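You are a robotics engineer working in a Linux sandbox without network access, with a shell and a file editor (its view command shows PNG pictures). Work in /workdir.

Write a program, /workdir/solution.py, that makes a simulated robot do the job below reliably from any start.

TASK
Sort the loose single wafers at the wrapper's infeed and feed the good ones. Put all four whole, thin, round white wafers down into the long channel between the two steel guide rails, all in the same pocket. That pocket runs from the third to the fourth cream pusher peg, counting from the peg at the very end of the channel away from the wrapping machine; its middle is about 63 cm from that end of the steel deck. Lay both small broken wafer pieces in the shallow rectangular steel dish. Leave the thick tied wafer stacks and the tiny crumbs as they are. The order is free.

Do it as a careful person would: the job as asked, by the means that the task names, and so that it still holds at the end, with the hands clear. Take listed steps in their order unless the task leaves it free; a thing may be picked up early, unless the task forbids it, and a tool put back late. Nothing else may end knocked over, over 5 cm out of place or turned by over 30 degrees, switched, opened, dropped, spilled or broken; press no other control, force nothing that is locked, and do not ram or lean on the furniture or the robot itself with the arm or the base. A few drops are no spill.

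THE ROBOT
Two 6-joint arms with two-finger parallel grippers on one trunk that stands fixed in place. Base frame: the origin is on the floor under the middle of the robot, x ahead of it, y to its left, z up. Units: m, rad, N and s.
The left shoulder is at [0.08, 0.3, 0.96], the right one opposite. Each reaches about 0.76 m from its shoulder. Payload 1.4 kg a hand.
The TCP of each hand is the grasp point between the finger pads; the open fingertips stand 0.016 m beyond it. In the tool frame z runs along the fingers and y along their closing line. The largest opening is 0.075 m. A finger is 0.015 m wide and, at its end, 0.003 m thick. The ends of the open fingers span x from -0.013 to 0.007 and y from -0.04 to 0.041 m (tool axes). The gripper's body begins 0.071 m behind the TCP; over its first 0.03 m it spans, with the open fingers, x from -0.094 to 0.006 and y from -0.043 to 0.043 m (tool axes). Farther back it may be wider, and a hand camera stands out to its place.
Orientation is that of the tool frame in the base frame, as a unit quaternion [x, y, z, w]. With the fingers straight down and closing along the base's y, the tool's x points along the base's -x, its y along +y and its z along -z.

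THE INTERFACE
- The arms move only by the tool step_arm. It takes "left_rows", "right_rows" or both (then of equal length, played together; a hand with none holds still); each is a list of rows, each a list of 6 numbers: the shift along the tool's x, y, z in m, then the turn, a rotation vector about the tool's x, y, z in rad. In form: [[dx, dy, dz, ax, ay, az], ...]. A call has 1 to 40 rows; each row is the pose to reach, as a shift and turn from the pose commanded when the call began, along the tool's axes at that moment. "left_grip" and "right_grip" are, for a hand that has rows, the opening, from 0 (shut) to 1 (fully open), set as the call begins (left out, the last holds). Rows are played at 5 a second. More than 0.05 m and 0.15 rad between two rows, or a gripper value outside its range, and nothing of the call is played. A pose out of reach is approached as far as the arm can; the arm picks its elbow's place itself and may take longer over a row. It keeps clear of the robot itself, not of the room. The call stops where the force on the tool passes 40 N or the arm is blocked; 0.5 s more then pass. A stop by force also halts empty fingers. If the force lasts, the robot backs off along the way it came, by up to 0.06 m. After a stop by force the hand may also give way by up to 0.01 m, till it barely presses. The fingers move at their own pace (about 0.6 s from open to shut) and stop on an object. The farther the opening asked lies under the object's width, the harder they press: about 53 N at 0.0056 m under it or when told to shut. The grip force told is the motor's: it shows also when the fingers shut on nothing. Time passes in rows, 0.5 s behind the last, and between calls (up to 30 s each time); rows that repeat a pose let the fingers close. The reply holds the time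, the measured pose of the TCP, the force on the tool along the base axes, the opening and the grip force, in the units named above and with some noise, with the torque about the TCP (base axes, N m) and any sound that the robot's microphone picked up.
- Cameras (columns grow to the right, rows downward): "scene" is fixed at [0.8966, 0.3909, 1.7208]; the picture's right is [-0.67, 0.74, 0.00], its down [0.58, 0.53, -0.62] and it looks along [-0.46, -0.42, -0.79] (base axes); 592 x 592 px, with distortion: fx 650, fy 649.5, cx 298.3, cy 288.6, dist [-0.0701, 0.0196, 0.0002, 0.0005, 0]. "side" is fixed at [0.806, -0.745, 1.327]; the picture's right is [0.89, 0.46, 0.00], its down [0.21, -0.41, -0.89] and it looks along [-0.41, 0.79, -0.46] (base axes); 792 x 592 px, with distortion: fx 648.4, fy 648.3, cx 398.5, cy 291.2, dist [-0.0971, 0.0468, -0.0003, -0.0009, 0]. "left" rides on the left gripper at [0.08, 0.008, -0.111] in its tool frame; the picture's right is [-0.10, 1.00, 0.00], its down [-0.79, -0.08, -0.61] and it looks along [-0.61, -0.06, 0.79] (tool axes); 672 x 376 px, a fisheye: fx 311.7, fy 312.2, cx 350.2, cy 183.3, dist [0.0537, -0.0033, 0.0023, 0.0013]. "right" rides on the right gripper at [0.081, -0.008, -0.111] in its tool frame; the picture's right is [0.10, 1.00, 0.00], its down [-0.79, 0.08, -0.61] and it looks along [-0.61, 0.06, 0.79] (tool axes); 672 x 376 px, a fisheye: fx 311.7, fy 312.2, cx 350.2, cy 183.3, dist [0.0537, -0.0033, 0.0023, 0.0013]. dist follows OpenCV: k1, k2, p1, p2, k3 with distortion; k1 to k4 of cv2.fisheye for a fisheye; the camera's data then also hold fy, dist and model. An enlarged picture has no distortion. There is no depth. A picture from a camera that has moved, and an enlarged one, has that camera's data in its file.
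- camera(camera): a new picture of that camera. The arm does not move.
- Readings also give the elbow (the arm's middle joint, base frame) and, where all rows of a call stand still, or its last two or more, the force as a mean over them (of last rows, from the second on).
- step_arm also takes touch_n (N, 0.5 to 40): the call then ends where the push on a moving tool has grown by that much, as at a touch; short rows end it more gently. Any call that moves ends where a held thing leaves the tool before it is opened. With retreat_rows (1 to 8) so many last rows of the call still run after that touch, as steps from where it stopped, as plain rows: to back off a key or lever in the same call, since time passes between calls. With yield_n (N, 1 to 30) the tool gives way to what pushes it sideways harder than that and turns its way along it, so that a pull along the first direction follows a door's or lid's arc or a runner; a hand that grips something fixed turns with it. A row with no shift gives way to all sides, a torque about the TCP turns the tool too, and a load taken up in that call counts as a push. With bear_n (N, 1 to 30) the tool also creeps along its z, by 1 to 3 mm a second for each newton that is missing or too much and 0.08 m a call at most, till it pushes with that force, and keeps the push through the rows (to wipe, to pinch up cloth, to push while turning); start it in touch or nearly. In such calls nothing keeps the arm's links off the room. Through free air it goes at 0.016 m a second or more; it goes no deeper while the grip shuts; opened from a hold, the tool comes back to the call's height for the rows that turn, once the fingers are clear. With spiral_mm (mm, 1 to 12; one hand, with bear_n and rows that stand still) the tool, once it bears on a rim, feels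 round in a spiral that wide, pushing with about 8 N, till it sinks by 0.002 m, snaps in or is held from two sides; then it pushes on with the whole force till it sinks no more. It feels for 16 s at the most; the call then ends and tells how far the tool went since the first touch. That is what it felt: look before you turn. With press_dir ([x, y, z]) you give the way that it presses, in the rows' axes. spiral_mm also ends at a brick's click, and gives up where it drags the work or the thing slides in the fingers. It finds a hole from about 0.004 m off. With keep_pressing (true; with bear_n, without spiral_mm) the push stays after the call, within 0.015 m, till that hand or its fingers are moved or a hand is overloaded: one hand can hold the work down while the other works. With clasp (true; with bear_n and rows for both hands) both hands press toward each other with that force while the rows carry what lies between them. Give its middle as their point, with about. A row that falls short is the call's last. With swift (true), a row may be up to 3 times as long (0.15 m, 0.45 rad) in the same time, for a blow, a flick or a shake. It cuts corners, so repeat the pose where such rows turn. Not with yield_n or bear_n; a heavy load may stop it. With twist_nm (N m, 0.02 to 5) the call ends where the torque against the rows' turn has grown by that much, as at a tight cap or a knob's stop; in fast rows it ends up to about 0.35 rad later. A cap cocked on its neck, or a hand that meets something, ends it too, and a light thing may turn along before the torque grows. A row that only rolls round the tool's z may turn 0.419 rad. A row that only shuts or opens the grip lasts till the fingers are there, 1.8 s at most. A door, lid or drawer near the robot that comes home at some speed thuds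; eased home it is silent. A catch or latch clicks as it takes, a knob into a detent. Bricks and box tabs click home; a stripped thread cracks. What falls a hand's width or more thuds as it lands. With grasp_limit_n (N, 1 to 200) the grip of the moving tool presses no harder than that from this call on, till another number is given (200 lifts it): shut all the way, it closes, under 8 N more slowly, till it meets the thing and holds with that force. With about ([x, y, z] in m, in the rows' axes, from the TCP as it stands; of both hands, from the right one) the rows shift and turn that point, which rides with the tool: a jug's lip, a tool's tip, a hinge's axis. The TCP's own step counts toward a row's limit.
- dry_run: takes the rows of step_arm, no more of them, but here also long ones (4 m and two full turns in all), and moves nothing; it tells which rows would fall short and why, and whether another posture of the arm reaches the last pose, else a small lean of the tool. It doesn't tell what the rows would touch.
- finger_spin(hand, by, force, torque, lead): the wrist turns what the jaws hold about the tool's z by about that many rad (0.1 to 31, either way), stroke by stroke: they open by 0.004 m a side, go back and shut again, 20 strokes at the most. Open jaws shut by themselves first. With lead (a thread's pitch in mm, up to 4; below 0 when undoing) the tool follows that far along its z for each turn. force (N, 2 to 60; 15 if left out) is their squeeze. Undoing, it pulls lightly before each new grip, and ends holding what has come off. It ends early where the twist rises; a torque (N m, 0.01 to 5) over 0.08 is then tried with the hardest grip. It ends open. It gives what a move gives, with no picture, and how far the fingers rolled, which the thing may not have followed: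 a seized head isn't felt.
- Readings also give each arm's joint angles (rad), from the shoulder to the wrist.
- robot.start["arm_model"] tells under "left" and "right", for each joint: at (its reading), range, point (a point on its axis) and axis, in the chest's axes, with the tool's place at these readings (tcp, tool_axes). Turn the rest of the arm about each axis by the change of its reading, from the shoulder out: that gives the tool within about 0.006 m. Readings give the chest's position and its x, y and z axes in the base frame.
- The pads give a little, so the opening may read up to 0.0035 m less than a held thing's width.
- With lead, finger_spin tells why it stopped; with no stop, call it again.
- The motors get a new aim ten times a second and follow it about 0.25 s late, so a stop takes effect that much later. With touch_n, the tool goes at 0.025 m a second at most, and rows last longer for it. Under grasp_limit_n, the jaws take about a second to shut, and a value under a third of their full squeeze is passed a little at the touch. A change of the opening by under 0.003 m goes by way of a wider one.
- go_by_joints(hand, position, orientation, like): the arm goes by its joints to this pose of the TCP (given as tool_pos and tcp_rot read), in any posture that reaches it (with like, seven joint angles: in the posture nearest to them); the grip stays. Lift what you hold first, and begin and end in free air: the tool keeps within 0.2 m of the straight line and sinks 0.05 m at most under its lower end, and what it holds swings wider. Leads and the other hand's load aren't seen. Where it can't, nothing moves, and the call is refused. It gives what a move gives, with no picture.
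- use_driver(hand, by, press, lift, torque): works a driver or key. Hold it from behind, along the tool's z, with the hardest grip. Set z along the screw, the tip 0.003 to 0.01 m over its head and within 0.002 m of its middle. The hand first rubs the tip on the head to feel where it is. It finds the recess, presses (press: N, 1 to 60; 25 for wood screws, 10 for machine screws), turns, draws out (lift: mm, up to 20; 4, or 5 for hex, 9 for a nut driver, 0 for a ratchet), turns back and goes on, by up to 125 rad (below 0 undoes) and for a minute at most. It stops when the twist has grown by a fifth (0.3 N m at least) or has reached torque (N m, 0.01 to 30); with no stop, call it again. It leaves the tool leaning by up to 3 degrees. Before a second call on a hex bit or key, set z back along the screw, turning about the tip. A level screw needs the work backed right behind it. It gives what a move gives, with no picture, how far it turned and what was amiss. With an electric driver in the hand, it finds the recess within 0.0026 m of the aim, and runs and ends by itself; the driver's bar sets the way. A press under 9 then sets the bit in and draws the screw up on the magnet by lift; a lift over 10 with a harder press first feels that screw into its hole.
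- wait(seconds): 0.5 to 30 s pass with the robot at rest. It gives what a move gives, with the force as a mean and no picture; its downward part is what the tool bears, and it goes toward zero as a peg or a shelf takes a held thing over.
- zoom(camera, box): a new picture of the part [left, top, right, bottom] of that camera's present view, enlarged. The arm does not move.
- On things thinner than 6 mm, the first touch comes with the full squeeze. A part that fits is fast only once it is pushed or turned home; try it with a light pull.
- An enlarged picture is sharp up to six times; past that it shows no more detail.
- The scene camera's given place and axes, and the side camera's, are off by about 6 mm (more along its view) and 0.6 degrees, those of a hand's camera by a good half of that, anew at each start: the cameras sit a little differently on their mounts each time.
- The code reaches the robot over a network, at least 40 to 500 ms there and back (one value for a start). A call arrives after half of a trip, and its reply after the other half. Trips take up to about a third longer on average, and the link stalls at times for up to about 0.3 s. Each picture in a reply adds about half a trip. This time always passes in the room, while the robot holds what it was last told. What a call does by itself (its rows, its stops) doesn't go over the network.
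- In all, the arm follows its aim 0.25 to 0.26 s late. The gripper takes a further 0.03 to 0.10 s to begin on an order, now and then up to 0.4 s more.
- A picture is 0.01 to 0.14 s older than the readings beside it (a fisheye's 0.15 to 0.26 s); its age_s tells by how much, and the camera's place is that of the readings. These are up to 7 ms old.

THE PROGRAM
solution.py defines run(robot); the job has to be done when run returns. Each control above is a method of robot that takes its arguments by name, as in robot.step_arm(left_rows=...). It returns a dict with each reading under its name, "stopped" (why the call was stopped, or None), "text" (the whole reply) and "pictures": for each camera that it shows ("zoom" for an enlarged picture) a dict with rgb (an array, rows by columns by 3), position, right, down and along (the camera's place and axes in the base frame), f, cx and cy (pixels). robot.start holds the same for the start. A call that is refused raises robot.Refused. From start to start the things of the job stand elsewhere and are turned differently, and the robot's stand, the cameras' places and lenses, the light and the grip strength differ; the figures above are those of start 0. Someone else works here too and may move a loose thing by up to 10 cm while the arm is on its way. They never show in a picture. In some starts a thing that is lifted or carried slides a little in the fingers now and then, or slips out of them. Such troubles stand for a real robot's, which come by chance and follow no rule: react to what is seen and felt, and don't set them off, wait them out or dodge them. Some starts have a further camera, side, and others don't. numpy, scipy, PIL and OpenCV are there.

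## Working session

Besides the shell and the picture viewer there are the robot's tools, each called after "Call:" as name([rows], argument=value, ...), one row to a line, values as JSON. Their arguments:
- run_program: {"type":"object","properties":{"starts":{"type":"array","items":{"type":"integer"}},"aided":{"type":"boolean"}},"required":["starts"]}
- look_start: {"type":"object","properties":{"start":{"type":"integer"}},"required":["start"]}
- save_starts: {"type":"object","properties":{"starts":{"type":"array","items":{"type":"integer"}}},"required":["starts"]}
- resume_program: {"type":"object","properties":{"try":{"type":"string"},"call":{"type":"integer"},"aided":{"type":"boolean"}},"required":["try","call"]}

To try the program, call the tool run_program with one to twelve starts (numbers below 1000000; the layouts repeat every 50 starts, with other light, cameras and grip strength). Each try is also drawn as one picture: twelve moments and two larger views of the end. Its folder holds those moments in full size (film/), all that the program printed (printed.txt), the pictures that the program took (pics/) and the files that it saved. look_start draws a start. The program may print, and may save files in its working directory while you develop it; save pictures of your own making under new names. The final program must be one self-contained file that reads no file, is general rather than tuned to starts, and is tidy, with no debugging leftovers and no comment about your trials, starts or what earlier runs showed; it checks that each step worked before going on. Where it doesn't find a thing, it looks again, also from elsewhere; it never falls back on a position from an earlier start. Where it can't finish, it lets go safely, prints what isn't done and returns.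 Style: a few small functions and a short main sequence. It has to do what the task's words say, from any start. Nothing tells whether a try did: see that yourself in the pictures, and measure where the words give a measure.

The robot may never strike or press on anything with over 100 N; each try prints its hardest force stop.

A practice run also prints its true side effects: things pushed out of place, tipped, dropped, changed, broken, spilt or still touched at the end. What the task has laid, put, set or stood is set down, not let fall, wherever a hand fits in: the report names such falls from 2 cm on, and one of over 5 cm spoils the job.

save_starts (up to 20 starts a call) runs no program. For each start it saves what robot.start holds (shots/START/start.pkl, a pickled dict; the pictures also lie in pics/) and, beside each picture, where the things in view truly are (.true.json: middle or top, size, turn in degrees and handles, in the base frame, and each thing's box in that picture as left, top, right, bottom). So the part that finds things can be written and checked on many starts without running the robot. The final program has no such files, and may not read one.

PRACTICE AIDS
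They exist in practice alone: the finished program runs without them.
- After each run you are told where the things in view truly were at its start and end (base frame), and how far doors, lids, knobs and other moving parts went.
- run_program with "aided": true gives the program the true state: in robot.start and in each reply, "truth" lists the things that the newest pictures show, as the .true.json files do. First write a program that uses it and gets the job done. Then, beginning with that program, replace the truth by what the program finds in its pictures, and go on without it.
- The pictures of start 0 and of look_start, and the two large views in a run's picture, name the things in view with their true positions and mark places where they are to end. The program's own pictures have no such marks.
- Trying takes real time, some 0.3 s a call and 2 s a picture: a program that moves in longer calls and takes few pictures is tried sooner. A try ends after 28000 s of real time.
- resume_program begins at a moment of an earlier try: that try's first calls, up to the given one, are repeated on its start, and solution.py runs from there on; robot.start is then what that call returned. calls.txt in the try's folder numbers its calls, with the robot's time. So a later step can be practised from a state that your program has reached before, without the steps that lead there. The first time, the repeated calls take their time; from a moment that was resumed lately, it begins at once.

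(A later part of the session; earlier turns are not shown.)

View /workdir/my/m.png

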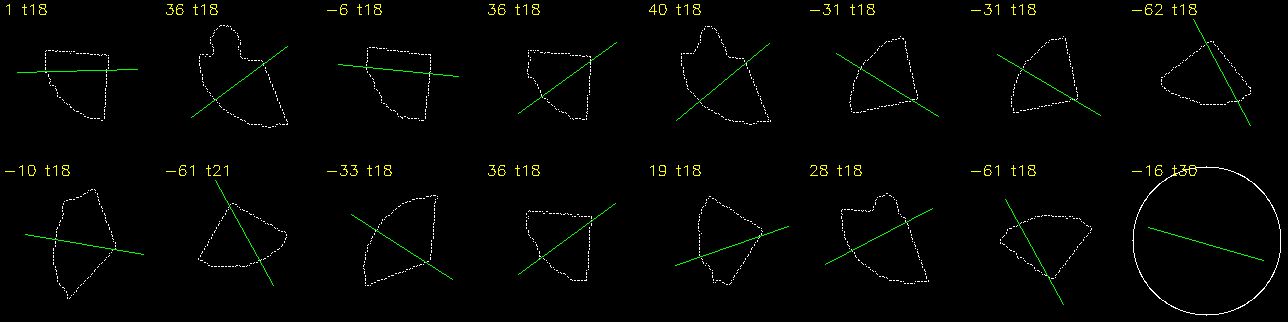

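Call:
run_program(starts=[4,5,6,7,8,24], aided=true)

```text
start 4: the program ran to its end; ended at 899 s after 657 calls; force stops 0; side effects: single sago wafer was let fall 3 cm into its place; picture: runs/020_start4/film.png
truly, at the start (base frame, m): broken wafer middle [0.553, 0.06, 0.882], turned 90.0 degrees; wafer dish top [0.555, 0.296, 0.883], turned 90.0 degrees; broken wafer middle [0.578, 0.134, 0.882], turned -98.0 degrees; single sago wafer middle [0.56, -0.021, 0.882], turned -178.0 degrees; tail feed pocket top [0.75, -0.073, 0.88], turned 90.0 degrees; single sago wafer middle [0.555, -0.114, 0.882], turned 90.0 degrees; single sago wafer middle [0.555, -0.204, 0.882], turned 90.0 degrees; single sago wafer middle [0.555, -0.294, 0.882], turned 90.0 degrees; steel wafer dish middle [0.555, 0.296, 0.892], turned 90.0 degrees; medium tied wafer stack middle [0.55, 0.6, 0.917], turned 90.0 degrees; fanned tied wafer stack middle [0.75, 0.304, 0.916], turned 90.0 degrees; chain pusher middle [0.75, 0.25, 0.882], slid to -0.0 (shut -0.104, open 0.004); chain carrier middle [0.746, -0.277, 0.794], slid to 0.0 (shut -0.363, open 1.749); chain carrier middle [0.746, 0.25, 0.794], slid to 0.0 (shut -0.89, open 1.223); chain pusher middle [0.75, -0.395, 0.882], slid to -0.0 (shut -0.104, open 0.004); chain carrier middle [0.745, 0.368, 0.794], slid to 0.0 (shut -1.008, open 1.104)
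truly, at the end (base frame, m): broken wafer middle [0.612, 0.012, 0.882], turned 179.0 degrees; wafer dish top [0.555, 0.296, 0.883], turned 90.0 degrees; broken wafer middle [0.591, 0.157, 0.882], turned -63.0 degrees; single sago wafer middle [0.746, -0.112, 0.887], turned 172.0 degrees; tail feed pocket top [0.75, -0.073, 0.88], turned 90.0 degrees; single sago wafer middle [0.75, -0.111, 0.882], turned 96.0 degrees; single sago wafer middle [0.756, -0.111, 0.911], turned 88.0 degrees; single sago wafer middle [0.752, -0.112, 0.891], turned 96.0 degrees; steel wafer dish middle [0.555, 0.296, 0.892], turned 90.0 degrees; medium tied wafer stack middle [0.55, 0.6, 0.917], turned 90.0 degrees; fanned tied wafer stack middle [0.75, 0.304, 0.916], turned 90.0 degrees; chain pusher middle [0.75, 0.25, 0.882], slid to -0.0 (shut -0.104, open 0.004); chain pusher middle [0.75, -0.395, 0.882], slid to -0.0 (shut -0.104, open 0.004); chain pusher middle [0.75, -0.18, 0.882], slid to -0.0 (shut -0.104, open 0.004); chain pusher middle [0.75, 0.465, 0.882], slid to -0.0 (shut -0.104, open 0.004); chain carrier middle [0.746, -0.277, 0.794], slid to 0.0 (shut -0.363, open 1.749)
truly, parts that move: chain pusher slides from -104 (shut) to 4 (open) mm: -0 at the start, -0 to -0 on the way, -0 at the end; chain carrier slides from -363 (shut) to 1749 (open) mm: 0 at the start, 0 to 0 on the way, 0 at the end; chain carrier slides from -890 (shut) to 1223 (open) mm: 0 at the start, 0 to 0 on the way, 0 at the end; chain carrier slides from -1008 (shut) to 1104 (open) mm: 0 at the start, 0 to 0 on the way, 0 at the end; chain pusher slides from -4 (shut) to 104 (open) mm: -0 at the start, -0 to -0 on the way, -0 at the end; chain carrier slides from -793 (shut) to 1320 (open)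 mm: 0 at the start, 0 to 0 on the way, 0 at the end; chain carrier slides from -460 (shut) to 1653 (open) mm: 0 at the start, 0 to 0 on the way, 0 at the end; chain carrier slides from -244 (shut) to 1868 (open) mm: 0 at the start, 0 to 0 on the way, 0 at the end
Trying a piece again: the fingers did not get it.
Trying a piece again: the fingers did not get it.
Trying a piece again: it is no longer there.
Trying a piece again: the fingers did not get it.
Trying a piece again: it is no longer there.
Trying a piece again: the fingers did not get it.
Trying a piece again: it is no longer there.
Trying a piece again: it is no longer there.
Trying a piece again: the fingers did not get it.
Trying a piece again: it is no longer there.
Trying a wafer again: the fingers did not get it.
Trying a wafer again: it is no longer there.
Trying a wafer again: it is no longer there.
Trying a wafer again: it is no longer there.
Trying a wafer again: it is no longer there.
Trying a wafer again: it is no longer there.
Trying a wafer again: it is no longer there.
Trying a wafer again: it is no longer there.
left over 2 0

start 5: the program ran to its end; ended at 895 s after 708 calls; force stops 1, the hardest at 40 N; side effects: single sago wafer was let fall 2 cm into its place; single sago wafer was let fall 3 cm into its place; single sago wafer was let fall 3 cm into its place; picture: runs/020_start5/film.png
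truly, at the start (base frame, m): broken wafer middle [0.518, 0.138, 0.882], turned 88.0 degrees; wafer dish top [0.537, 0.38, 0.883], turned 90.0 degrees; broken wafer middle [0.529, 0.225, 0.882], turned 90.0 degrees; single sago wafer middle [0.537, 0.06, 0.882], turned 90.0 degrees; tail feed pocket top [0.75, 0.027, 0.88], turned 90.0 degrees; single sago wafer middle [0.537, -0.03, 0.882], turned 90.0 degrees; single sago wafer middle [0.537, -0.12, 0.882], turned 90.0 degrees; single sago wafer middle [0.537, -0.21, 0.882], turned 90.0 degrees; steel wafer dish middle [0.537, 0.38, 0.892], turned 90.0 degrees; chain pusher middle [0.75, -0.295, 0.882], slid to -0.0 (shut -0.104, open 0.004); chain pusher middle [0.75, 0.35, 0.882], slid to -0.0 (shut -0.104, open 0.004); chain carrier middle [0.746, -0.295, 0.794], slid to 0.0 (shut -0.244, open 1.868); chain carrier middle [0.745, 0.253, 0.794], slid to 0.0 (shut -0.793, open 1.32); fanned tied wafer stack middle [0.75, 0.404, 0.916], turned 90.0 degrees; chain carrier middle [0.746, -0.177, 0.794], slid to 0.0 (shut -0.363, open 1.749); chain pusher middle [0.75, 0.135, 0.882], slid to -0.0 (shut -0.104, open 0.004)
truly, at the end (base frame, m): broken wafer middle [0.529, 0.345, 0.886], turned 94.0 degrees; wafer dish top [0.537, 0.38, 0.883], turned 90.0 degrees; broken wafer middle [0.542, 0.421, 0.886], turned 41.0 degrees; single sago wafer middle [0.75, 0.047, 0.887], turned 85.0 degrees; tail feed pocket top [0.75, 0.027, 0.88], turned 90.0 degrees; single sago wafer middle [0.747, 0.046, 0.882], turned 80.0 degrees; single sago wafer middle [0.747, 0.052, 0.891], turned 108.0 degrees; single sago wafer middle [0.578, 0.01, 0.882], turned 102.0 degrees; steel wafer dish middle [0.537, 0.38, 0.892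], turned 90.0 degrees; wafer crumb middle [0.652, 0.162, 0.926], turned 95.0 degrees; fanned tied wafer stack middle [0.75, 0.404, 0.916], turned 90.0 degrees; chain pusher middle [0.75, -0.295, 0.882], slid to -0.0 (shut -0.104, open 0.004); chain pusher middle [0.75, 0.35, 0.882], slid to -0.0 (shut -0.104, open 0.004); chain pusher middle [0.75, 0.135, 0.882], slid to -0.0 (shut -0.104, open 0.004)
truly, parts that move: chain pusher slides from -104 (shut) to 4 (open) mm: -0 at the start, -0 to -0 on the way, -0 at the end; chain carrier slides from -244 (shut) to 1868 (open) mm: 0 at the start, 0 to 0 on the way, 0 at the end; chain carrier slides from -793 (shut) to 1320 (open) mm: 0 at the start, 0 to 0 on the way, 0 at the end; chain carrier slides from -363 (shut) to 1749 (open) mm: 0 at the start, 0 to 0 on the way, 0 at the end; chain carrier slides from -675 (shut) to 1438 (open) mm: 0 at the start, 0 to 0 on the way, 0 at the end; chain pusher slides from -95 (shut) to 13 (open) mm: -0 at the start, -0 to -0 on the way, -0 at the end; chain carrier slides from -460 (shut) to 1653 (open) mm: 0 at the start, 0 to 0 on the way, 0 at the end; sliding guide rail slides from 0 (shut) to 30 (open) mm: 0 at the start, 0 to 0 on the way, 0 at the end
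Trying a piece again: the fingers did not get it.
Trying a piece again: the fingers did not get it.
Trying a wafer again: the fingers did not get it.
Trying a wafer again: the fingers did not get it.
Trying a wafer again: it is no longer there.
Trying a wafer again: it is no longer there.
Trying a wafer again: it is no longer there.
Trying a wafer again: it is no longer there.
Trying a wafer again: it is no longer there.
Trying a wafer again: it is no longer there.
Trying a wafer again: it is no longer there.
Trying a wafer again: it is no longer there.
Trying a wafer again: the fingers did not get it.
left over 0 1

start 6: the program ran to its end; ended at 743 s after 492 calls; force stops 0; side effects: single sago wafer was let fall 3 cm into its place; picture: runs/020_start6/film.png
truly, at the start (base frame, m): broken wafer middle [0.544, 0.039, 0.882], turned 79.0 degrees; wafer dish top [0.56, 0.305, 0.883], turned -88.0 degrees; broken wafer middle [0.546, 0.108, 0.882], turned 106.0 degrees; single sago wafer middle [0.555, -0.04, 0.882], turned 90.0 degrees; tail feed pocket top [0.75, -0.073, 0.88], turned 90.0 degrees; single sago wafer middle [0.555, -0.13, 0.882], turned 90.0 degrees; single sago wafer middle [0.555, -0.22, 0.882], turned 90.0 degrees; single sago wafer middle [0.555, -0.31, 0.882], turned 90.0 degrees; steel wafer dish middle [0.56, 0.305, 0.892], turned -88.0 degrees; medium tied wafer stack middle [0.55, 0.6, 0.917], turned 90.0 degrees; fanned tied wafer stack middle [0.75, 0.304, 0.916], turned 90.0 degrees; chain pusher middle [0.75, -0.395, 0.882], slid to -0.0 (shut -0.104, open 0.004); chain pusher middle [0.75, -0.18, 0.882], slid to -0.0 (shut -0.104, open 0.004); chain pusher middle [0.75, 0.465, 0.882], slid to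 -0.0 (shut -0.104, open 0.004); long tied wafer stack middle [0.75, 0.517, 0.916], turned 90.0 degrees; sliding guide rail middle [0.823, 0.287, 0.903], slid to 0.0 (shut 0.0, open 0.03)
truly, at the end (base frame, m): broken wafer middle [0.531, 0.342, 0.886], turned 93.0 degrees; wafer dish top [0.56, 0.304, 0.883], turned -88.0 degrees; broken wafer middle [0.609, 0.122, 0.882], turned 27.0 degrees; single sago wafer middle [0.748, -0.111, 0.887], turned 87.0 degrees; tail feed pocket top [0.75, -0.073, 0.88], turned 90.0 degrees; single sago wafer middle [0.748, -0.114, 0.882], turned 88.0 degrees; single sago wafer middle [0.75, -0.114, 0.896], turned 91.0 degrees; single sago wafer middle [0.75, -0.113, 0.891], turned 100.0 degrees; steel wafer dish middle [0.56, 0.304, 0.892], turned -88.0 degrees; medium tied wafer stack middle [0.55, 0.6, 0.917], turned 90.0 degrees; fanned tied wafer stack middle [0.75, 0.304, 0.916], turned 90.0 degrees; chain pusher middle [0.75, 0.25, 0.882], slid to -0.0 (shut -0.104, open 0.004); chain pusher middle [0.75, -0.395, 0.882], slid to -0.0 (shut -0.104, open 0.004); chain pusher middle [0.75, -0.18, 0.882], slid to -0.0 (shut -0.104, open 0.004); chain pusher middle [0.75, 0.465, 0.882], slid to -0.0 (shut -0.104, open 0.004); long tied wafer stack middle [0.75, 0.517, 0.916], turned 90.0 degrees
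truly, parts that move: chain pusher slides from -104 (shut) to 4 (open) mm: -0 at the start, -0 to -0 on the way, -0 at the end; sliding guide rail slides from 0 (shut) to 30 (open) mm: 0 at the start, 0 to 0 on the way, 0 at the end; chain pusher slides from -95 (shut) to 13 (open) mm: -0 at the start, -0 to -0 on the way, -0 at the end
Trying a piece again: the fingers did not get it.
Trying a piece again: the fingers did not get it.
Trying a piece again: the fingers did not get it.
Trying a piece again: the fingers did not get it.
Trying a piece again: it is no longer there.
Trying a piece again: it is no longer there.
Trying a piece again: it is no longer there.
Trying a piece again: it is no longer there.
Trying a piece again: it is no longer there.
Trying a wafer again: it is no longer there.
left over 1 0

start 7: the program ran to its end; ended at 501 s after 338 calls; force stops 0; side effects: none; picture: runs/020_start7/film.png
truly, at the start (base frame, m): broken wafer middle [0.453, 0.054, 0.882], turned 90.0 degrees; wafer dish top [0.45, 0.376, 0.883], turned -92.0 degrees; broken wafer middle [0.452, 0.117, 0.882], turned 90.0 degrees; single sago wafer middle [0.465, -0.03, 0.882], turned 94.0 degrees; tail feed pocket top [0.65, -0.073, 0.88], turned 90.0 degrees; single sago wafer middle [0.455, -0.12, 0.882], turned 90.0 degrees; single sago wafer middle [0.436, -0.212, 0.882], turned 91.0 degrees; single sago wafer middle [0.459, -0.315, 0.882], turned 129.0 degrees; steel wafer dish middle [0.45, 0.376, 0.892], turned -92.0 degrees; medium tied wafer stack middle [0.45, 0.6, 0.917], turned 90.0 degrees; fanned tied wafer stack middle [0.65, 0.304, 0.916], turned 90.0 degrees; chain pusher middle [0.65, 0.25, 0.882], slid to -0.0 (shut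 -0.104, open 0.004); chain carrier middle [0.646, -0.277, 0.794], slid to 0.0 (shut -0.363, open 1.749); chain pusher middle [0.65, -0.395, 0.882], slid to -0.0 (shut -0.104, open 0.004); chain carrier middle [0.646, 0.368, 0.794], slid to 0.0 (shut -1.008, open 1.104); chain pusher middle [0.65, -0.277, 0.782], slid to -0.0 (shut -0.004, open 0.104)
truly, at the end (base frame, m): broken wafer middle [0.448, 0.35, 0.886], turned 57.0 degrees; wafer dish top [0.451, 0.38, 0.883], turned -92.0 degrees; broken wafer middle [0.444, 0.412, 0.886], turned 73.0 degrees; single sago wafer middle [0.651, -0.115, 0.887], turned 81.0 degrees; tail feed pocket top [0.65, -0.073, 0.88], turned 90.0 degrees; single sago wafer middle [0.653, -0.116, 0.882], turned 81.0 degrees; single sago wafer middle [0.646, -0.116, 0.891], turned 82.0 degrees; single sago wafer middle [0.653, -0.117, 0.896], turned 130.0 degrees; steel wafer dish middle [0.451, 0.38, 0.892], turned -92.0 degrees; medium tied wafer stack middle [0.45, 0.6, 0.917], turned 90.0 degrees; fanned tied wafer stack middle [0.65, 0.304, 0.916], turned 90.0 degrees; chain pusher middle [0.65, -0.395, 0.882], slid to -0.0 (shut -0.104, open 0.004); chain pusher middle [0.65, 0.25, 0.882], slid to -0.0 (shut -0.104, open 0.004); chain pusher middle [0.65, -0.18, 0.882], slid to -0.0 (shut -0.104, open 0.004); chain pusher middle [0.65, 0.465, 0.882], slid to -0.0 (shut -0.104, open 0.004); chain carrier middle [0.646, -0.277, 0.794], slid to 0.0 (shut -0.363, open 1.749)
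truly, parts that move: chain pusher slides from -104 (shut) to 4 (open) mm: -0 at the start, -0 to -0 on the way, -0 at the end; chain carrier slides from -363 (shut) to 1749 (open) mm: 0 at the start, 0 to 0 on the way, 0 at the end; chain carrier slides from -1008 (shut) to 1104 (open) mm: 0 at the start, 0 to 0 on the way, 0 at the end; chain pusher slides from -4 (shut) to 104 (open) mm: -0 at the start, -0 to -0 on the way, -0 at the end; chain carrier slides from -793 (shut) to 1320 (open) mm: 0 at the start, 0 to 0 on the way, 0 at the end; chain carrier slides from -460 (shut) to 1653 (open) mm: 0 at the start, 0 to 0 on the way, 0 at the end; chain carrier slides from -675 (shut) to 1438 (open) mm: 0 at the start, 0 to 0 on the way, 0 at the end; chain carrier slides from -578 (shut) to 1534 (open) mm: 0 at the start, 0 to 0 on the way, 0 at the end
left over 0 0

start 8: the program ran to its end; ended at 487 s after 387 calls; force stops 0; side effects: none; picture: runs/020_start8/film.png
truly, at the start (base frame, m): broken wafer middle [0.45, 0.095, 0.882], turned 133.0 degrees; wafer dish top [0.432, 0.444, 0.883], turned 89.0 degrees; broken wafer middle [0.46, 0.158, 0.882], turned 25.0 degrees; single sago wafer middle [0.437, 0.004, 0.882], turned 91.0 degrees; tail feed pocket top [0.65, -0.023, 0.88], turned 90.0 degrees; single sago wafer middle [0.455, -0.098, 0.882], turned 90.0 degrees; single sago wafer middle [0.455, -0.188, 0.882], turned 90.0 degrees; single sago wafer middle [0.455, -0.278, 0.882], turned 90.0 degrees; steel wafer dish middle [0.432, 0.444, 0.892], turned 89.0 degrees; chain pusher middle [0.65, 0.3, 0.882], slid to -0.0 (shut -0.104, open 0.004); chain pusher middle [0.65, -0.345, 0.882], slid to -0.0 (shut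 -0.104, open 0.004); fanned tied wafer stack middle [0.65, 0.354, 0.916], turned 90.0 degrees; chain carrier middle [0.646, -0.345, 0.794], slid to 0.0 (shut -0.244, open 1.868); chain carrier middle [0.646, -0.227, 0.794], slid to 0.0 (shut -0.363, open 1.749); chain carrier middle [0.646, 0.418, 0.794], slid to 0.0 (shut -1.008, open 1.104); medium tied wafer stack middle [0.45, 0.65, 0.917], turned 90.0 degrees
truly, at the end (base frame, m): broken wafer middle [0.425, 0.41, 0.886], turned -167.0 degrees; wafer dish top [0.433, 0.449, 0.883], turned 89.0 degrees; broken wafer middle [0.436, 0.484, 0.886], turned 48.0 degrees; single sago wafer middle [0.649, -0.07, 0.887], turned 71.0 degrees; tail feed pocket top [0.65, -0.023, 0.88], turned 90.0 degrees; single sago wafer middle [0.65, -0.074, 0.882], turned 82.0 degrees; single sago wafer middle [0.646, -0.072, 0.891], turned 80.0 degrees; single sago wafer middle [0.652, -0.075, 0.896], turned 88.0 degrees; steel wafer dish middle [0.433, 0.449, 0.892], turned 89.0 degrees; fanned tied wafer stack middle [0.65, 0.354, 0.916], turned 90.0 degrees; chain pusher middle [0.65, -0.345, 0.882], slid to -0.0 (shut -0.104, open 0.004); chain pusher middle [0.65, 0.3, 0.882], slid to -0.0 (shut -0.104, open 0.004); medium tied wafer stack middle [0.45, 0.65, 0.917], turned 90.0 degrees; chain pusher middle [0.65, -0.13, 0.882], slid to -0.0 (shut -0.104, open 0.004); chain carrier middle [0.646, -0.345, 0.794], slid to 0.0 (shut -0.244, open 1.868)
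truly, parts that move: chain pusher slides from -104 (shut) to 4 (open) mm: -0 at the start, -0 to -0 on the way, -0 at the end; chain carrier slides from -244 (shut) to 1868 (open) mm: 0 at the start, 0 to 0 on the way, 0 at the end; chain carrier slides from -363 (shut) to 1749 (open) mm: 0 at the start, 0 to 0 on the way, 0 at the end; chain carrier slides from -1008 (shut) to 1104 (open) mm: 0 at the start, 0 to 0 on the way, 0 at the end; chain carrier slides from -675 (shut) to 1438 (open) mm: 0 at the start, 0 to 0 on the way, 0 at the end; chain carrier slides from -460 (shut) to 1653 (open) mm: 0 at the start, 0 to 0 on the way, 0 at the end; sliding guide rail slides from 0 (shut) to 30 (open) mm: 0 at the start, 0 to 0 on the way, 0 at the end; chain carrier slides from -578 (shut) to 1534 (open) mm: 0 at the start, 0 to 0 on the way, 0 at the end
left over 0 0

start 24: the program ran to its end; ended at 684 s after 436 calls; force stops 0; side effects: none; picture: runs/020_start24/film.png
truly, at the start (base frame, m): broken wafer middle [0.43, 0.083, 0.882], turned 17.0 degrees; wafer dish top [0.435, 0.367, 0.883], turned 85.0 degrees; broken wafer middle [0.423, 0.177, 0.882], turned 169.0 degrees; single sago wafer middle [0.441, 0.01, 0.882], turned 90.0 degrees; tail feed pocket top [0.65, -0.023, 0.88], turned 90.0 degrees; single sago wafer middle [0.441, -0.08, 0.882], turned 90.0 degrees; single sago wafer middle [0.441, -0.17, 0.882], turned 90.0 degrees; single sago wafer middle [0.442, -0.276, 0.882], turned 88.0 degrees; steel wafer dish middle [0.435, 0.367, 0.892], turned 85.0 degrees; chain pusher middle [0.65, 0.3, 0.882], slid to -0.0 (shut -0.104, open 0.004); chain pusher middle [0.65, -0.345, 0.882], slid to -0.0 (shut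 -0.104, open 0.004); fanned tied wafer stack middle [0.65, 0.354, 0.916], turned 90.0 degrees; chain carrier middle [0.646, -0.227, 0.794], slid to 0.0 (shut -0.363, open 1.749); chain carrier middle [0.646, 0.203, 0.794], slid to 0.0 (shut -0.793, open 1.32); chain carrier middle [0.646, 0.418, 0.794], slid to 0.0 (shut -1.008, open 1.104); chain carrier middle [0.646, -0.442, 0.794], slid to 0.0 (shut -0.148, open 1.965)
truly, at the end (base frame, m): broken wafer middle [0.435, 0.335, 0.886], turned 52.0 degrees; wafer dish top [0.435, 0.372, 0.883], turned 85.0 degrees; broken wafer middle [0.448, 0.4, 0.886], turned -138.0 degrees; single sago wafer middle [0.653, -0.081, 0.887], turned 66.0 degrees; tail feed pocket top [0.65, -0.023, 0.88], turned 90.0 degrees; single sago wafer middle [0.65, -0.083, 0.896], turned 76.0 degrees; single sago wafer middle [0.652, -0.08, 0.882], turned 78.0 degrees; single sago wafer middle [0.649, -0.08, 0.891], turned 86.0 degrees; steel wafer dish middle [0.435, 0.372, 0.892], turned 85.0 degrees; chain pusher middle [0.65, -0.345, 0.882], slid to -0.0 (shut -0.104, open 0.004); fanned tied wafer stack middle [0.65, 0.354, 0.916], turned 90.0 degrees; chain pusher middle [0.65, 0.3, 0.882], slid to -0.0 (shut -0.104, open 0.004); medium tied wafer stack middle [0.45, 0.65, 0.917], turned 90.0 degrees; chain pusher middle [0.65, -0.131, 0.882], slid to -0.0 (shut -0.104, open 0.004)
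truly, parts that move: chain pusher slides from -104 (shut) to 4 (open) mm: -0 at the start, -0 to -0 on the way, -0 at the end; chain carrier slides from -363 (shut) to 1749 (open) mm: 0 at the start, 0 to 0 on the way, 0 at the end; chain carrier slides from -793 (shut) to 1320 (open) mm: 0 at the start, 0 to 0 on the way, 0 at the end; chain carrier slides from -1008 (shut) to 1104 (open) mm: 0 at the start, 0 to 0 on the way, 0 at the end; chain carrier slides from -148 (shut) to 1965 (open) mm: 0 at the start, 0 to 0 on the way, 0 at the end; chain carrier slides from -460 (shut) to 1653 (open) mm: 0 at the start, -0.1 to 0 on the way, -0.1 at the end; chain pusher slides from -95 (shut) to 13 (open) mm: -0 at the start, -0 to -0 on the way, -0 at the end; chain carrier slides from -578 (shut) to 1534 (open) mm: 0 at the start, 0 to 0 on the way, 0 at the end
Trying a wafer again: it is no longer there.
Trying a wafer again: it left the fingers.
left over 0 0
```

```bash
cd /workdir; cat build.sh; wc -l src/*; cat src/p0_head.py src/p6*.py src/p7*.py
```

```text
#!/bin/bash
cd /workdir; cat src/p*.py > final.py; cat final.py dbg.py $1 > solution.py; python3 -c "import ast;ast.parse(open('solution.py').read())"; wc -l final.py
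   39 src/p0_head.py
  139 src/p1_see.py
   35 src/p2_pegs.py
   18 src/p3_mount.py
   55 src/p4_things.py
   30 src/p5_fit.py
  136 src/p6_arm.py
  327 src/p7_job.py
  779 total
"""Sorts the loose wafers at the wrapper's infeed: whole ones into the pocket, broken ones into the dish."""
import itertools

import cv2
import numpy as np
from scipy import ndimage
from scipy.optimize import least_squares
from scipy.spatial.transform import Rotation

# Sizes of the machine and of the goods (m).
DECK = 0.88
RAIL_TOP = 0.925
RAIL_OUTER, RAIL_INNER = 0.111, 0.042   # the near rail's edges, from the middle of the channel
DECK_FRONT = 0.275                      # the deck's front edge, from the middle of the channel
PEG_TOP, PEG_PITCH = 0.914, 0.215
POCKET_FROM_END = 0.63
RADIUS, THICKNESS = 0.037, 0.004
DISH_HALF, DISH_RIM, DISH_FLOOR = np.array([0.073, 0.108]), 0.905, 0.883
WAFERS, PIECES, RETRIES = 4, 2, 8

# The hand: its largest opening, its squeeze (N), and the lower corner of its fingertips in the tool's axes.
OPEN, GRIP_FORCE, TIP = 0.075, 25, np.array([0.007, 0.0, 0.016])
# How far an arm's error (m, rad) may lie from zero at first, and later from what it was at the last look.
FIRST_DOUBT = np.array([0.008] * 3 + [0.06] * 3)
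LATER_DOUBT = np.array([0.003, 0.003, 0.004] + [0.012] * 3)

UP = np.array([0.0, 0.0, 1.0])
RIM = RADIUS * np.array([[np.cos(angle), np.sin(angle), 0] for angle in np.radians(np.arange(0, 360, 0.5))])
SPOKES = RIM[::15] / RADIUS


def turn(vector):
    return Rotation.from_rotvec(vector).as_matrix()


def length(vector):
    return np.linalg.norm(vector, axis=-1)


# ---------------------------------------------------------------- moving

class Missed(Exception):
    """A thing was not where it had been seen, was not gripped, or left the fingers."""


def facing(yaw, tilt):
    """Tool axes with level jaws, the fingers leaning by tilt from straight down toward the heading yaw."""
    return turn(yaw * UP) @ turn([0, -tilt, 0]) @ np.diag([-1.0, 1.0, -1.0])


def heading(yaw):
    return np.array([np.cos(yaw), np.sin(yaw), 0.0])


def at_height(place, z):
    return np.append(place[:2], z)


class Arm:
    """An arm, steered by the lower corner of its fingertips and turned as its yaw and tilt say. Its readings are off
    by an error (a shift in the base's axes and a turn in the tool's), which is learnt from its pictures."""

    def __init__(self, robot, side):
        self.robot, self.side = robot, side
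        self.shoulder = np.array([0.06, 0.3 if side == "left" else -0.3, 0.96])
        self.error, self.prior, self.doubt = np.zeros(6), np.zeros(6), FIRST_DOUBT
        self.mount, self.open_views = np.zeros(3), []
        self.yaw, self.tilt, self.load = 0.0, 0.0, 0.0
        self.read(robot.start)
        self.home = self.tip

    def read(self, reply):
        self.read_tcp = np.array(reply[self.side + "_tool_pos"])
        self.read_tool = Rotation.from_quat(reply[self.side + "_tcp_rot"]).as_matrix()
        self.opening = reply[self.side + "_gripper_width"]

    @property
    def tool(self):
        return self.read_tool @ turn(self.error[3:])

    @property
    def tip(self):
        return self.read_tcp + self.error[:3] + self.tool @ TIP

    def easy_yaw(self, place):
        return np.arctan2(*(place - self.shoulder)[1::-1]) / 2

    def reaches(self, tip, tool):
        """Whether the pose leaves the elbow short of straight and the wrist short of its stop."""
        raw = tool @ turn(-self.error[3:])
        joint = tip - tool @ TIP - self.error[:3] - raw @ [0.0438, 0, 0.1665] - self.shoulder
        link = np.arctan2(raw[2, 2], raw[:, 2] @ heading(np.arctan2(joint[1], joint[0])))
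        out, up = length(joint[:2]) - 0.02 - 0.074 * np.cos(link), joint[2] - 0.074 * np.sin(link)
        span = np.hypot(out, up)
        return span < 0.509 and np.arctan2(up, out) - np.arccos((span ** 2 - 0.0062) / (0.504 * span)) - link < 1.72

    def least_tilt(self, tip, yaw, least):
        """The least tilt, from the given one on, with which a place is reached; infinite if there is none."""
        tilts = np.arange(least, np.radians(78), np.radians(0.5))
        return next((tilt for tilt in tilts if self.reaches(tip, facing(yaw, tilt))), np.inf)

    def step(self, shift, spin, pace, rest, **options):
        """Moves on from the last command by a shift and a turn in the base's axes, and checks that the load is held."""
        way = np.concatenate([self.read_tool.T @ shift, self.read_tool.T @ spin])
        count = int(min(max(length(shift) / pace, length(spin) / 0.12), 39 - rest)) + 1
        options[self.side + "_rows"] = [(way * min(1, (row + 1) / count)).tolist() for row in range(count + rest)]
        self.read(self.robot.step_arm(**options))
        if self.opening < self.load - 0.008:
            self.load = 0.0
            raise Missed("it left the fingers")

    def steer(self, tip, pace=0.04, rest=1):
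        """One step toward a place, with more tilt where the reach needs it."""
        tilt = self.least_tilt(tip, self.yaw, self.tilt)
        tool = facing(self.yaw, tilt if tilt < np.inf else self.tilt)
        spin = Rotation.from_matrix(tool @ self.tool.T).as_rotvec()
        self.step(tip - self.tip - (tool - self.tool) @ TIP, spin, pace, rest)

    def move(self, tip, within=0.01, pace=0.04):
        """Goes to a place, and makes up for what the soft joints fall short by."""
        for _ in range(4):
            self.steer(tip, pace, rest=2)
            if length(tip - self.tip) < within:
                break

    def feel(self, place, way, doubt=0.01):
        """Creeps along a way through a place until the hand meets something. Tells whether it did so near the place."""
        gone = [(self.tip - place) @ way]
        while gone[-1] < doubt and len(gone) < 30:
            self.steer(place + (gone[-1] + 0.003) * way)
            gone.append((self.tip - place) @ way)
            span = 2 if gone[-1] > -doubt else 5
            if len(gone) > span + 1 and gone[-1] - gone[-1 - span] < 0.0015:
                return gone[-1] > -doubt
        return False

    def glide(self, place):
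        """Goes to a place on the surface that the fingertips rest on. They would jam on it, so they keep just clear."""
        for _ in range(24):
            miss, height = at_height(place - self.tip, 0), self.tip[2] - place[2]
            if length(miss) < 0.0012:
                break
            stride = min(1, 0.004 / length(miss)) if 0.0005 < height < 0.0032 else 0
            self.steer(self.tip + stride * miss + (0.0018 - height) * UP)
        for _ in range(6):
            if self.tip[2] > place[2] + 0.0006:
                self.steer(at_height(place, self.tip[2] - 0.0015))

    def grip(self, opening):
        self.load = 0.0
        self.step(0 * UP, 0 * UP, 1, 7, grasp_limit_n=GRIP_FORCE, **{self.side + "_grip": min(opening / OPEN, 1.0)})

    def hold(self, width):
        """Shuts the fingers, and checks that they stop on something that wide."""
        self.grip(0)
        if abs(self.opening - width) > 0.008:
            raise Missed("the fingers did not get it")
        self.load = self.opening

    def withdraw(self):
        """Lets go where the hand is, rises clear of the rails and the dish, and opens."""
        self.grip(self.opening + 0.014)
        self.move(at_height(self.tip, max(self.tip[2], RAIL_TOP + 0.03)), pace=0.01)
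        if self.opening < OPEN - 0.001:
            self.grip(OPEN)

    def picture(self):
        picture = self.robot.camera(camera=self.side)["pictures"][self.side]
        view = HandView(picture, self.read_tcp, self.read_tool)
        if len(self.open_views) < 3 and self.opening > OPEN - 0.001:
            self.open_views.append(view)
            self.mount = find_mount(self.open_views)
        return view.correct(self.error, self.mount)


# ---------------------------------------------------------------- keeping track

class Unfinished(Exception):
    """Something that the job needs cannot be found."""


class Table:
    """What is known of the infeed: the pocket, the dish, and the loose wafers, which also serve as landmarks."""

    def __init__(self, front):
        self.pocket, self.dish, self.wafers = None, None, []
        self.low, self.high = (front + 0.03, -0.6), (front + 0.26, 0.65)

    def forget(self, place):
        self.wafers = [wafer for wafer in self.wafers if length(wafer - place) > 0.04]

    def from_dish(self, place):
        """How far outside the dish's rim a place lies."""
        if self.dish is None:
            return np.inf
        middle, yaw = self.dish
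        return np.max(np.abs((place - middle) @ turn(yaw * UP))[:2] - DISH_HALF)

    def room(self, place):
        """How far a place on the deck is from the dish, the rail and the wafers."""
        wafers = [length((place - wafer)[:2]) - RADIUS for wafer in self.wafers]
        return min(self.from_dish(place) - 0.008, self.pocket[0] - RAIL_OUTER - 0.015 - place[0], *wafers)


def look(arm, table):
    """Takes a picture, corrects the arm by the wafers in it and notes where they lie. Returns it and them."""
    view = arm.picture()
    for lost in (True, False, False) if arm.doubt is FIRST_DOUBT else (False, False):
        wafers = find_wafers(view, table.low, table.high, DECK + THICKNESS)
        known = [(index, place) for index, wafer in enumerate(wafers) for place in table.wafers
                 if not lost and length(place - wafer[0]) < 0.04]
        middles, _ = fit_error(arm, view, wafers, known)
    for middle in middles:
        if all(length(middle - place) > 0.005 for place in table.wafers):
            table.forget(middle)
            table.wafers.append(middle)
    if len(middles) > 1:
        arm.doubt = LATER_DOUBT
    arm.prior = arm.error
    return view, middles


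def rise_to(arm, x, y, z=1.06, tilt=20):
    """Takes the hand to a place high over the deck's front edge, from where its camera overlooks the deck."""
    arm.yaw, arm.tilt = 0.0, np.radians(tilt)
    arm.move(np.array([x, y, z]))


def park(arm):
    rise_to(arm, *arm.home[:2])


def find_pocket(arm):
    """Surveys the wafers and the row of pegs, from one place after another."""
    for y in (-0.25, -0.2, -0.3, -0.15, -0.35):
        table = Table(arm.home[0])
        rise_to(arm, arm.home[0] + 0.02, y + 0.05)
        view, wafers = look(arm, table)
        if len(wafers) < 2:
            continue
        rise_to(arm, arm.home[0] + 0.12, y - 0.05, 1.12, tilt=30)
        far, row = arm.picture(), np.median(wafers, 0)[0]
        pegs = find_pegs(far, (row + 0.08, -0.9), (row + 0.32, 0.3))
        if pegs is None:
            continue
        arm.prior, arm.doubt = np.zeros(6), FIRST_DOUBT
        wafers = find_wafers(view, table.low, table.high, DECK + THICKNESS)
        table.wafers, pegs = fit_error(arm, view, wafers, pegs=(far, pegs))
        arm.prior, arm.doubt = arm.error, LATER_DOUBT
        x, y, _ = pegs.mean(0)
        table.pocket = np.array([x, y + PEG_PITCH / 2, DECK])
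        table.low, table.high = (x - DECK_FRONT - 0.02, -0.6), (x - RAIL_OUTER, 0.65)
        return table
    raise Unfinished("the pocket was not found")


def overlook(arm, table, offset):
    """Looks at the deck from above, so far along it from the pocket."""
    rise_to(arm, table.pocket[0] - 0.335, table.pocket[1] + offset)
    return look(arm, table)


# ---------------------------------------------------------------- picking and setting down

def hover(arm, table, place):
    """Looks at a place on the deck from close by."""
    arm.yaw, arm.tilt = arm.easy_yaw(place), np.radians(25)
    arm.move(place - 0.035 * heading(arm.yaw) + 0.045 * UP)
    return look(arm, table)


def plan_grip(arm, table, outline, least):
    """Yaw, tilt, place and width of a grip whose fingertips have room, and meet the outline at its outermost
    points, opposite each other: on slanting edges a thin thing squirts out."""
    middle, stations, plans = outline.mean(0), np.arange(-0.02, 0.0201, 0.001), []
    for swing in np.radians(range(-52, 53, 4)):
        yaw = arm.easy_yaw(middle) + swing
        along, across, _ = ((outline - middle) @ turn(yaw * UP)).T
        under = np.abs(along - stations[:, None]) < 0.0012
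        chords = ndimage.uniform_filter1d(np.where(under, across, -1).max(1) - np.where(under, across, 1).min(1), 3)
        station, width = stations[chords.argmax()], np.ptp(across)
        place = middle + turn(yaw * UP) @ [station - 0.0015, across.min() + width / 2, 0]
        tilt = arm.least_tilt(place + 0.01 * UP, yaw, least)
        reach = min(width + 0.02, OPEN) / 2 + 0.003
        room = min(table.room(place + turn(yaw * UP) @ [x, y, 0]) for x in (-0.015, 0.005) for y in (-reach, reach))
        grip = 3 * width - 2 * chords.max() + 0.8 * abs(station)
        ease = 0.002 * abs(swing) + 0.015 * (tilt - least) + 2 * max(0.006 - room, 0)
        plans.append((grip + ease, yaw, tilt, place, width))
    return min(plans, key=lambda plan: plan[0])[1:]


def pick(arm, table, outline, least):
    """Grips a thin thing with the fingertips down on the deck, and lifts it. A whole wafer leaves the open fingers
    no room to come down beside it, so they come down short of it and glide in."""
    yaw, tilt, place, width = plan_grip(arm, table, outline, least)
    if tilt > np.radians(52):
        raise Missed("it is out of reach")
    arm.yaw, arm.tilt = yaw, tilt
    start = place - (0.022 if width > 0.06 else 0) * heading(yaw)
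    if width < 0.06:
        arm.move(start + 0.04 * UP)
        arm.grip(width + 0.02)
    arm.move(start + 0.01 * UP, 0.004)
    if not arm.feel(start - THICKNESS * UP, -UP):
        raise Missed("the fingertips did not find the deck")
    floor = arm.tip[2]
    for _ in range(3):
        seen = follow(arm.picture(), outline, floor + THICKNESS)
        if seen is None:
            raise Missed("it is no longer there")
        place, outline = at_height(place + seen[0] - outline[0], floor), seen
        if length(place - arm.tip) < 0.002:
            break
        arm.glide(place)
    note("pinch")
    arm.hold(width)
    arm.move(arm.tip + 0.02 * UP, pace=0.008)
    note("lift")


def set_down(arm, spot, clear):
    """Carries the load at a clear height to a spot on the deck or in the dish, and lets go once it rests there."""
    arm.move(at_height(arm.tip, clear), pace=0.015)
    arm.yaw = arm.easy_yaw(spot)
    arm.move(at_height(spot, clear), pace=0.025)
    arm.move(spot + 0.014 * UP, 0.004, 0.01)
    arm.feel(spot, -UP)
    note("set")
    arm.withdraw()


# ---------------------------------------------------------------- the broken pieces

def loose_pieces(view, table):
    """The pieces in a picture that lie on the deck, outside the dish."""
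    pieces = find_pieces(view, table.low, table.high, DECK + THICKNESS)
    return [(middle, outline) for middle, outline in pieces
            if table.from_dish(middle) > 0 and all(length(middle - wafer) > RADIUS for wafer in table.wafers)]


def seek_piece(arm, table, expected):
    """Finds the dish and a piece outside it. While one is expected, it looks from one place after another."""
    table.dish, x, y = None, *table.pocket[:2]
    for offset in (0.32, 0.24, 0.4, 0.16, 0.05):
        view, _ = overlook(arm, table, offset)
        if table.dish is None:
            table.dish = find_dish(view, (x - 0.28, y + 0.1), (x - 0.15, y + 0.6))
        pieces = loose_pieces(view, table) if table.dish else []
        if pieces:
            return max((middle for middle, _ in pieces), key=lambda middle: middle[1])
        if table.dish and not expected:
            break
    return None


def bin_piece(arm, table, place, side):
    view, _ = hover(arm, table, place)
    outline = next((outline for middle, outline in loose_pieces(view, table) if length(middle - place) < 0.025), None)
    if outline is None:
        raise Missed("it is no longer there")
    pick(arm, table, outline, np.radians(18))
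    middle, yaw = table.dish
    set_down(arm, at_height(middle, DISH_FLOOR) + side * 0.035 * heading(yaw + np.pi / 2), DISH_RIM + 0.02)


def clear_pieces(arm, table):
    """Lays the broken pieces in the dish. Returns how many are left over."""
    left = PIECES
    overlook(arm, table, 0.16)
    for _ in range(PIECES + RETRIES):
        place = seek_piece(arm, table, left > 0)
        if place is None:
            break
        try:
            bin_piece(arm, table, place, (-1) ** left)
            left -= 1
        except Missed as miss:
            print(f"Trying a piece again: {miss}.")
            arm.withdraw()
    park(arm)
    return max(left, place is not None)


# ---------------------------------------------------------------- the whole wafers

def plan_release(arm, table):
    """The pose in which the arm gets the fingertips deepest into the pocket, past the near rail's edge and with
    the camera clear of the deck. Returns the fingertips' place, the yaw and the tilt."""
    spot = table.pocket + [0, 0.04 * np.sign(arm.shoulder[1]), 0]
    plans = [(np.inf, spot + UP, 0, 0)]
    for yaw, tilt in itertools.product(np.radians(range(-24, 25, 3)), np.radians(range(55, 72))):
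        edge = RAIL_TOP - (RAIL_INNER - 0.039 * abs(np.sin(yaw))) / np.cos(yaw) / np.tan(tilt)
        camera = DECK + 0.026 + 0.076 * np.sin(tilt) - 0.142 * np.cos(tilt)
        tip = at_height(spot, max(edge, camera))
        if arm.reaches(tip, facing(yaw, tilt)):
            plans.append((tip[2] + 0.005 * abs(yaw), tip, yaw, tilt))
    return min(plans, key=lambda plan: plan[0])[1:]


def feel_channel(arm, spot, yaw):
    """The x of the channel's middle, from a light touch of the shut fingertips on the near rail's outer face."""
    arm.yaw, arm.tilt = yaw, np.radians(55)
    lead = RAIL_OUTER + 0.013 * np.cos(arm.tilt) * np.cos(yaw)
    face = np.array([spot[0] - lead, spot[1], 0.906])
    arm.move(face + [-0.04, 0, 0.05])
    arm.grip(0)
    arm.move(face - [0.033, 0, 0], 0.005, 0.02)
    felt, middle = arm.feel(face, heading(0), 0.025), arm.tip[0] + lead
    arm.move(face + [-0.04, 0, 0.03])
    arm.grip(OPEN)
    if not felt:
        raise Unfinished("the guide rail was not felt")
    return middle


def pick_wafer(arm, table, place, least):
    _, seen = hover(arm, table, place)
    table.forget(place)
    seen = [middle for middle in seen if length(middle - place) < 0.02]
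    if not seen:
        raise Missed("it is no longer there")
    pick(arm, table, seen[0] + RIM, least)


def hand_over(helper, arm, table, place):
    """Has the other arm lay a wafer where the arm that feeds the pocket can pick it."""
    spot = np.array([table.pocket[0] - 0.215, 0.02 * np.sign(arm.shoulder[1]), DECK])
    park(arm)
    try:
        pick_wafer(helper, table, place, helper.least_tilt(spot, helper.easy_yaw(spot), np.radians(25)))
        set_down(helper, spot, DECK + 0.025)
    except Missed:
        helper.withdraw()
    overlook(helper, table, -table.pocket[1])
    park(helper)


def lay_wafer(arm, tip, yaw, tilt):
    """Takes the wafer over the rail and down into the channel, its near edge first: aslant it has room to spare."""
    over = at_height(tip, RAIL_TOP + 0.03)
    before = over - [RAIL_OUTER + RADIUS + 0.015, 0, 0]
    arm.yaw = yaw
    arm.move(at_height(before, DECK + 0.025), pace=0.025)
    arm.tilt = tilt
    arm.move(before, pace=0.025)
    note("held")
    arm.move(over, 0.003, 0.025)
    note("over")
    arm.move(at_height(tip, RAIL_TOP + 0.005), 0.003, 0.01)
    arm.feel(tip, -UP)
    note("down")
    arm.withdraw()
    arm.move(before)
    note("away")


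def seek_wafers(arms, table, expected):
    """Looks over the deck for wafers; while one is expected, from one place after another."""
    for index, offsets in enumerate(((-0.05, -0.3, -0.17), (0.12, 0.3))[:1 + expected]):
        for offset in offsets[:2 + expected]:
            if not table.wafers:
                overlook(arms[index], table, offset)
        park(arms[index])


def feed_wafers(arms, table):
    """Lays the whole wafers in the pocket, one on another. Returns how many are left over."""
    arm, helper = sorted(arms, key=lambda arm: plan_release(arm, table)[0][2] + 0.01 * (arm.side == "left"))
    tip, yaw, tilt = plan_release(arm, table)
    tip[0], error, left = feel_channel(arm, tip, yaw), arm.error, WAFERS
    for _ in range(2 * WAFERS + RETRIES):
        if not table.wafers:
            seek_wafers(arms, table, left > 0)
        if not table.wafers:
            break
        place = min(table.wafers, key=lambda place: abs(place[1] - tip[1]))
        if arm.least_tilt(place, arm.easy_yaw(place), 0) > np.radians(40):
            hand_over(helper, arm, table, place)
            continue
        try:
            pick_wafer(arm, table, place, tilt - np.radians(30))
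            arm.error = error
            lay_wafer(arm, tip, yaw, tilt)
            left -= 1
        except Missed as miss:
            print(f"Trying a wafer again: {miss}.")
            arm.withdraw()
    rise_to(arm, tip[0] - 0.22, tip[1], 1.12, 30)
    arm.picture()
    park(arm)
    return max(left, len(table.wafers))


def run(robot):
    right, left = Arm(robot, "right"), Arm(robot, "left")
    for arm in (right, left):
        park(arm)
    table = find_pocket(right)
    park(right)
    pieces = clear_pieces(left, table)
    wafers = feed_wafers((right, left), table)
    print("left over", pieces, wafers)
```

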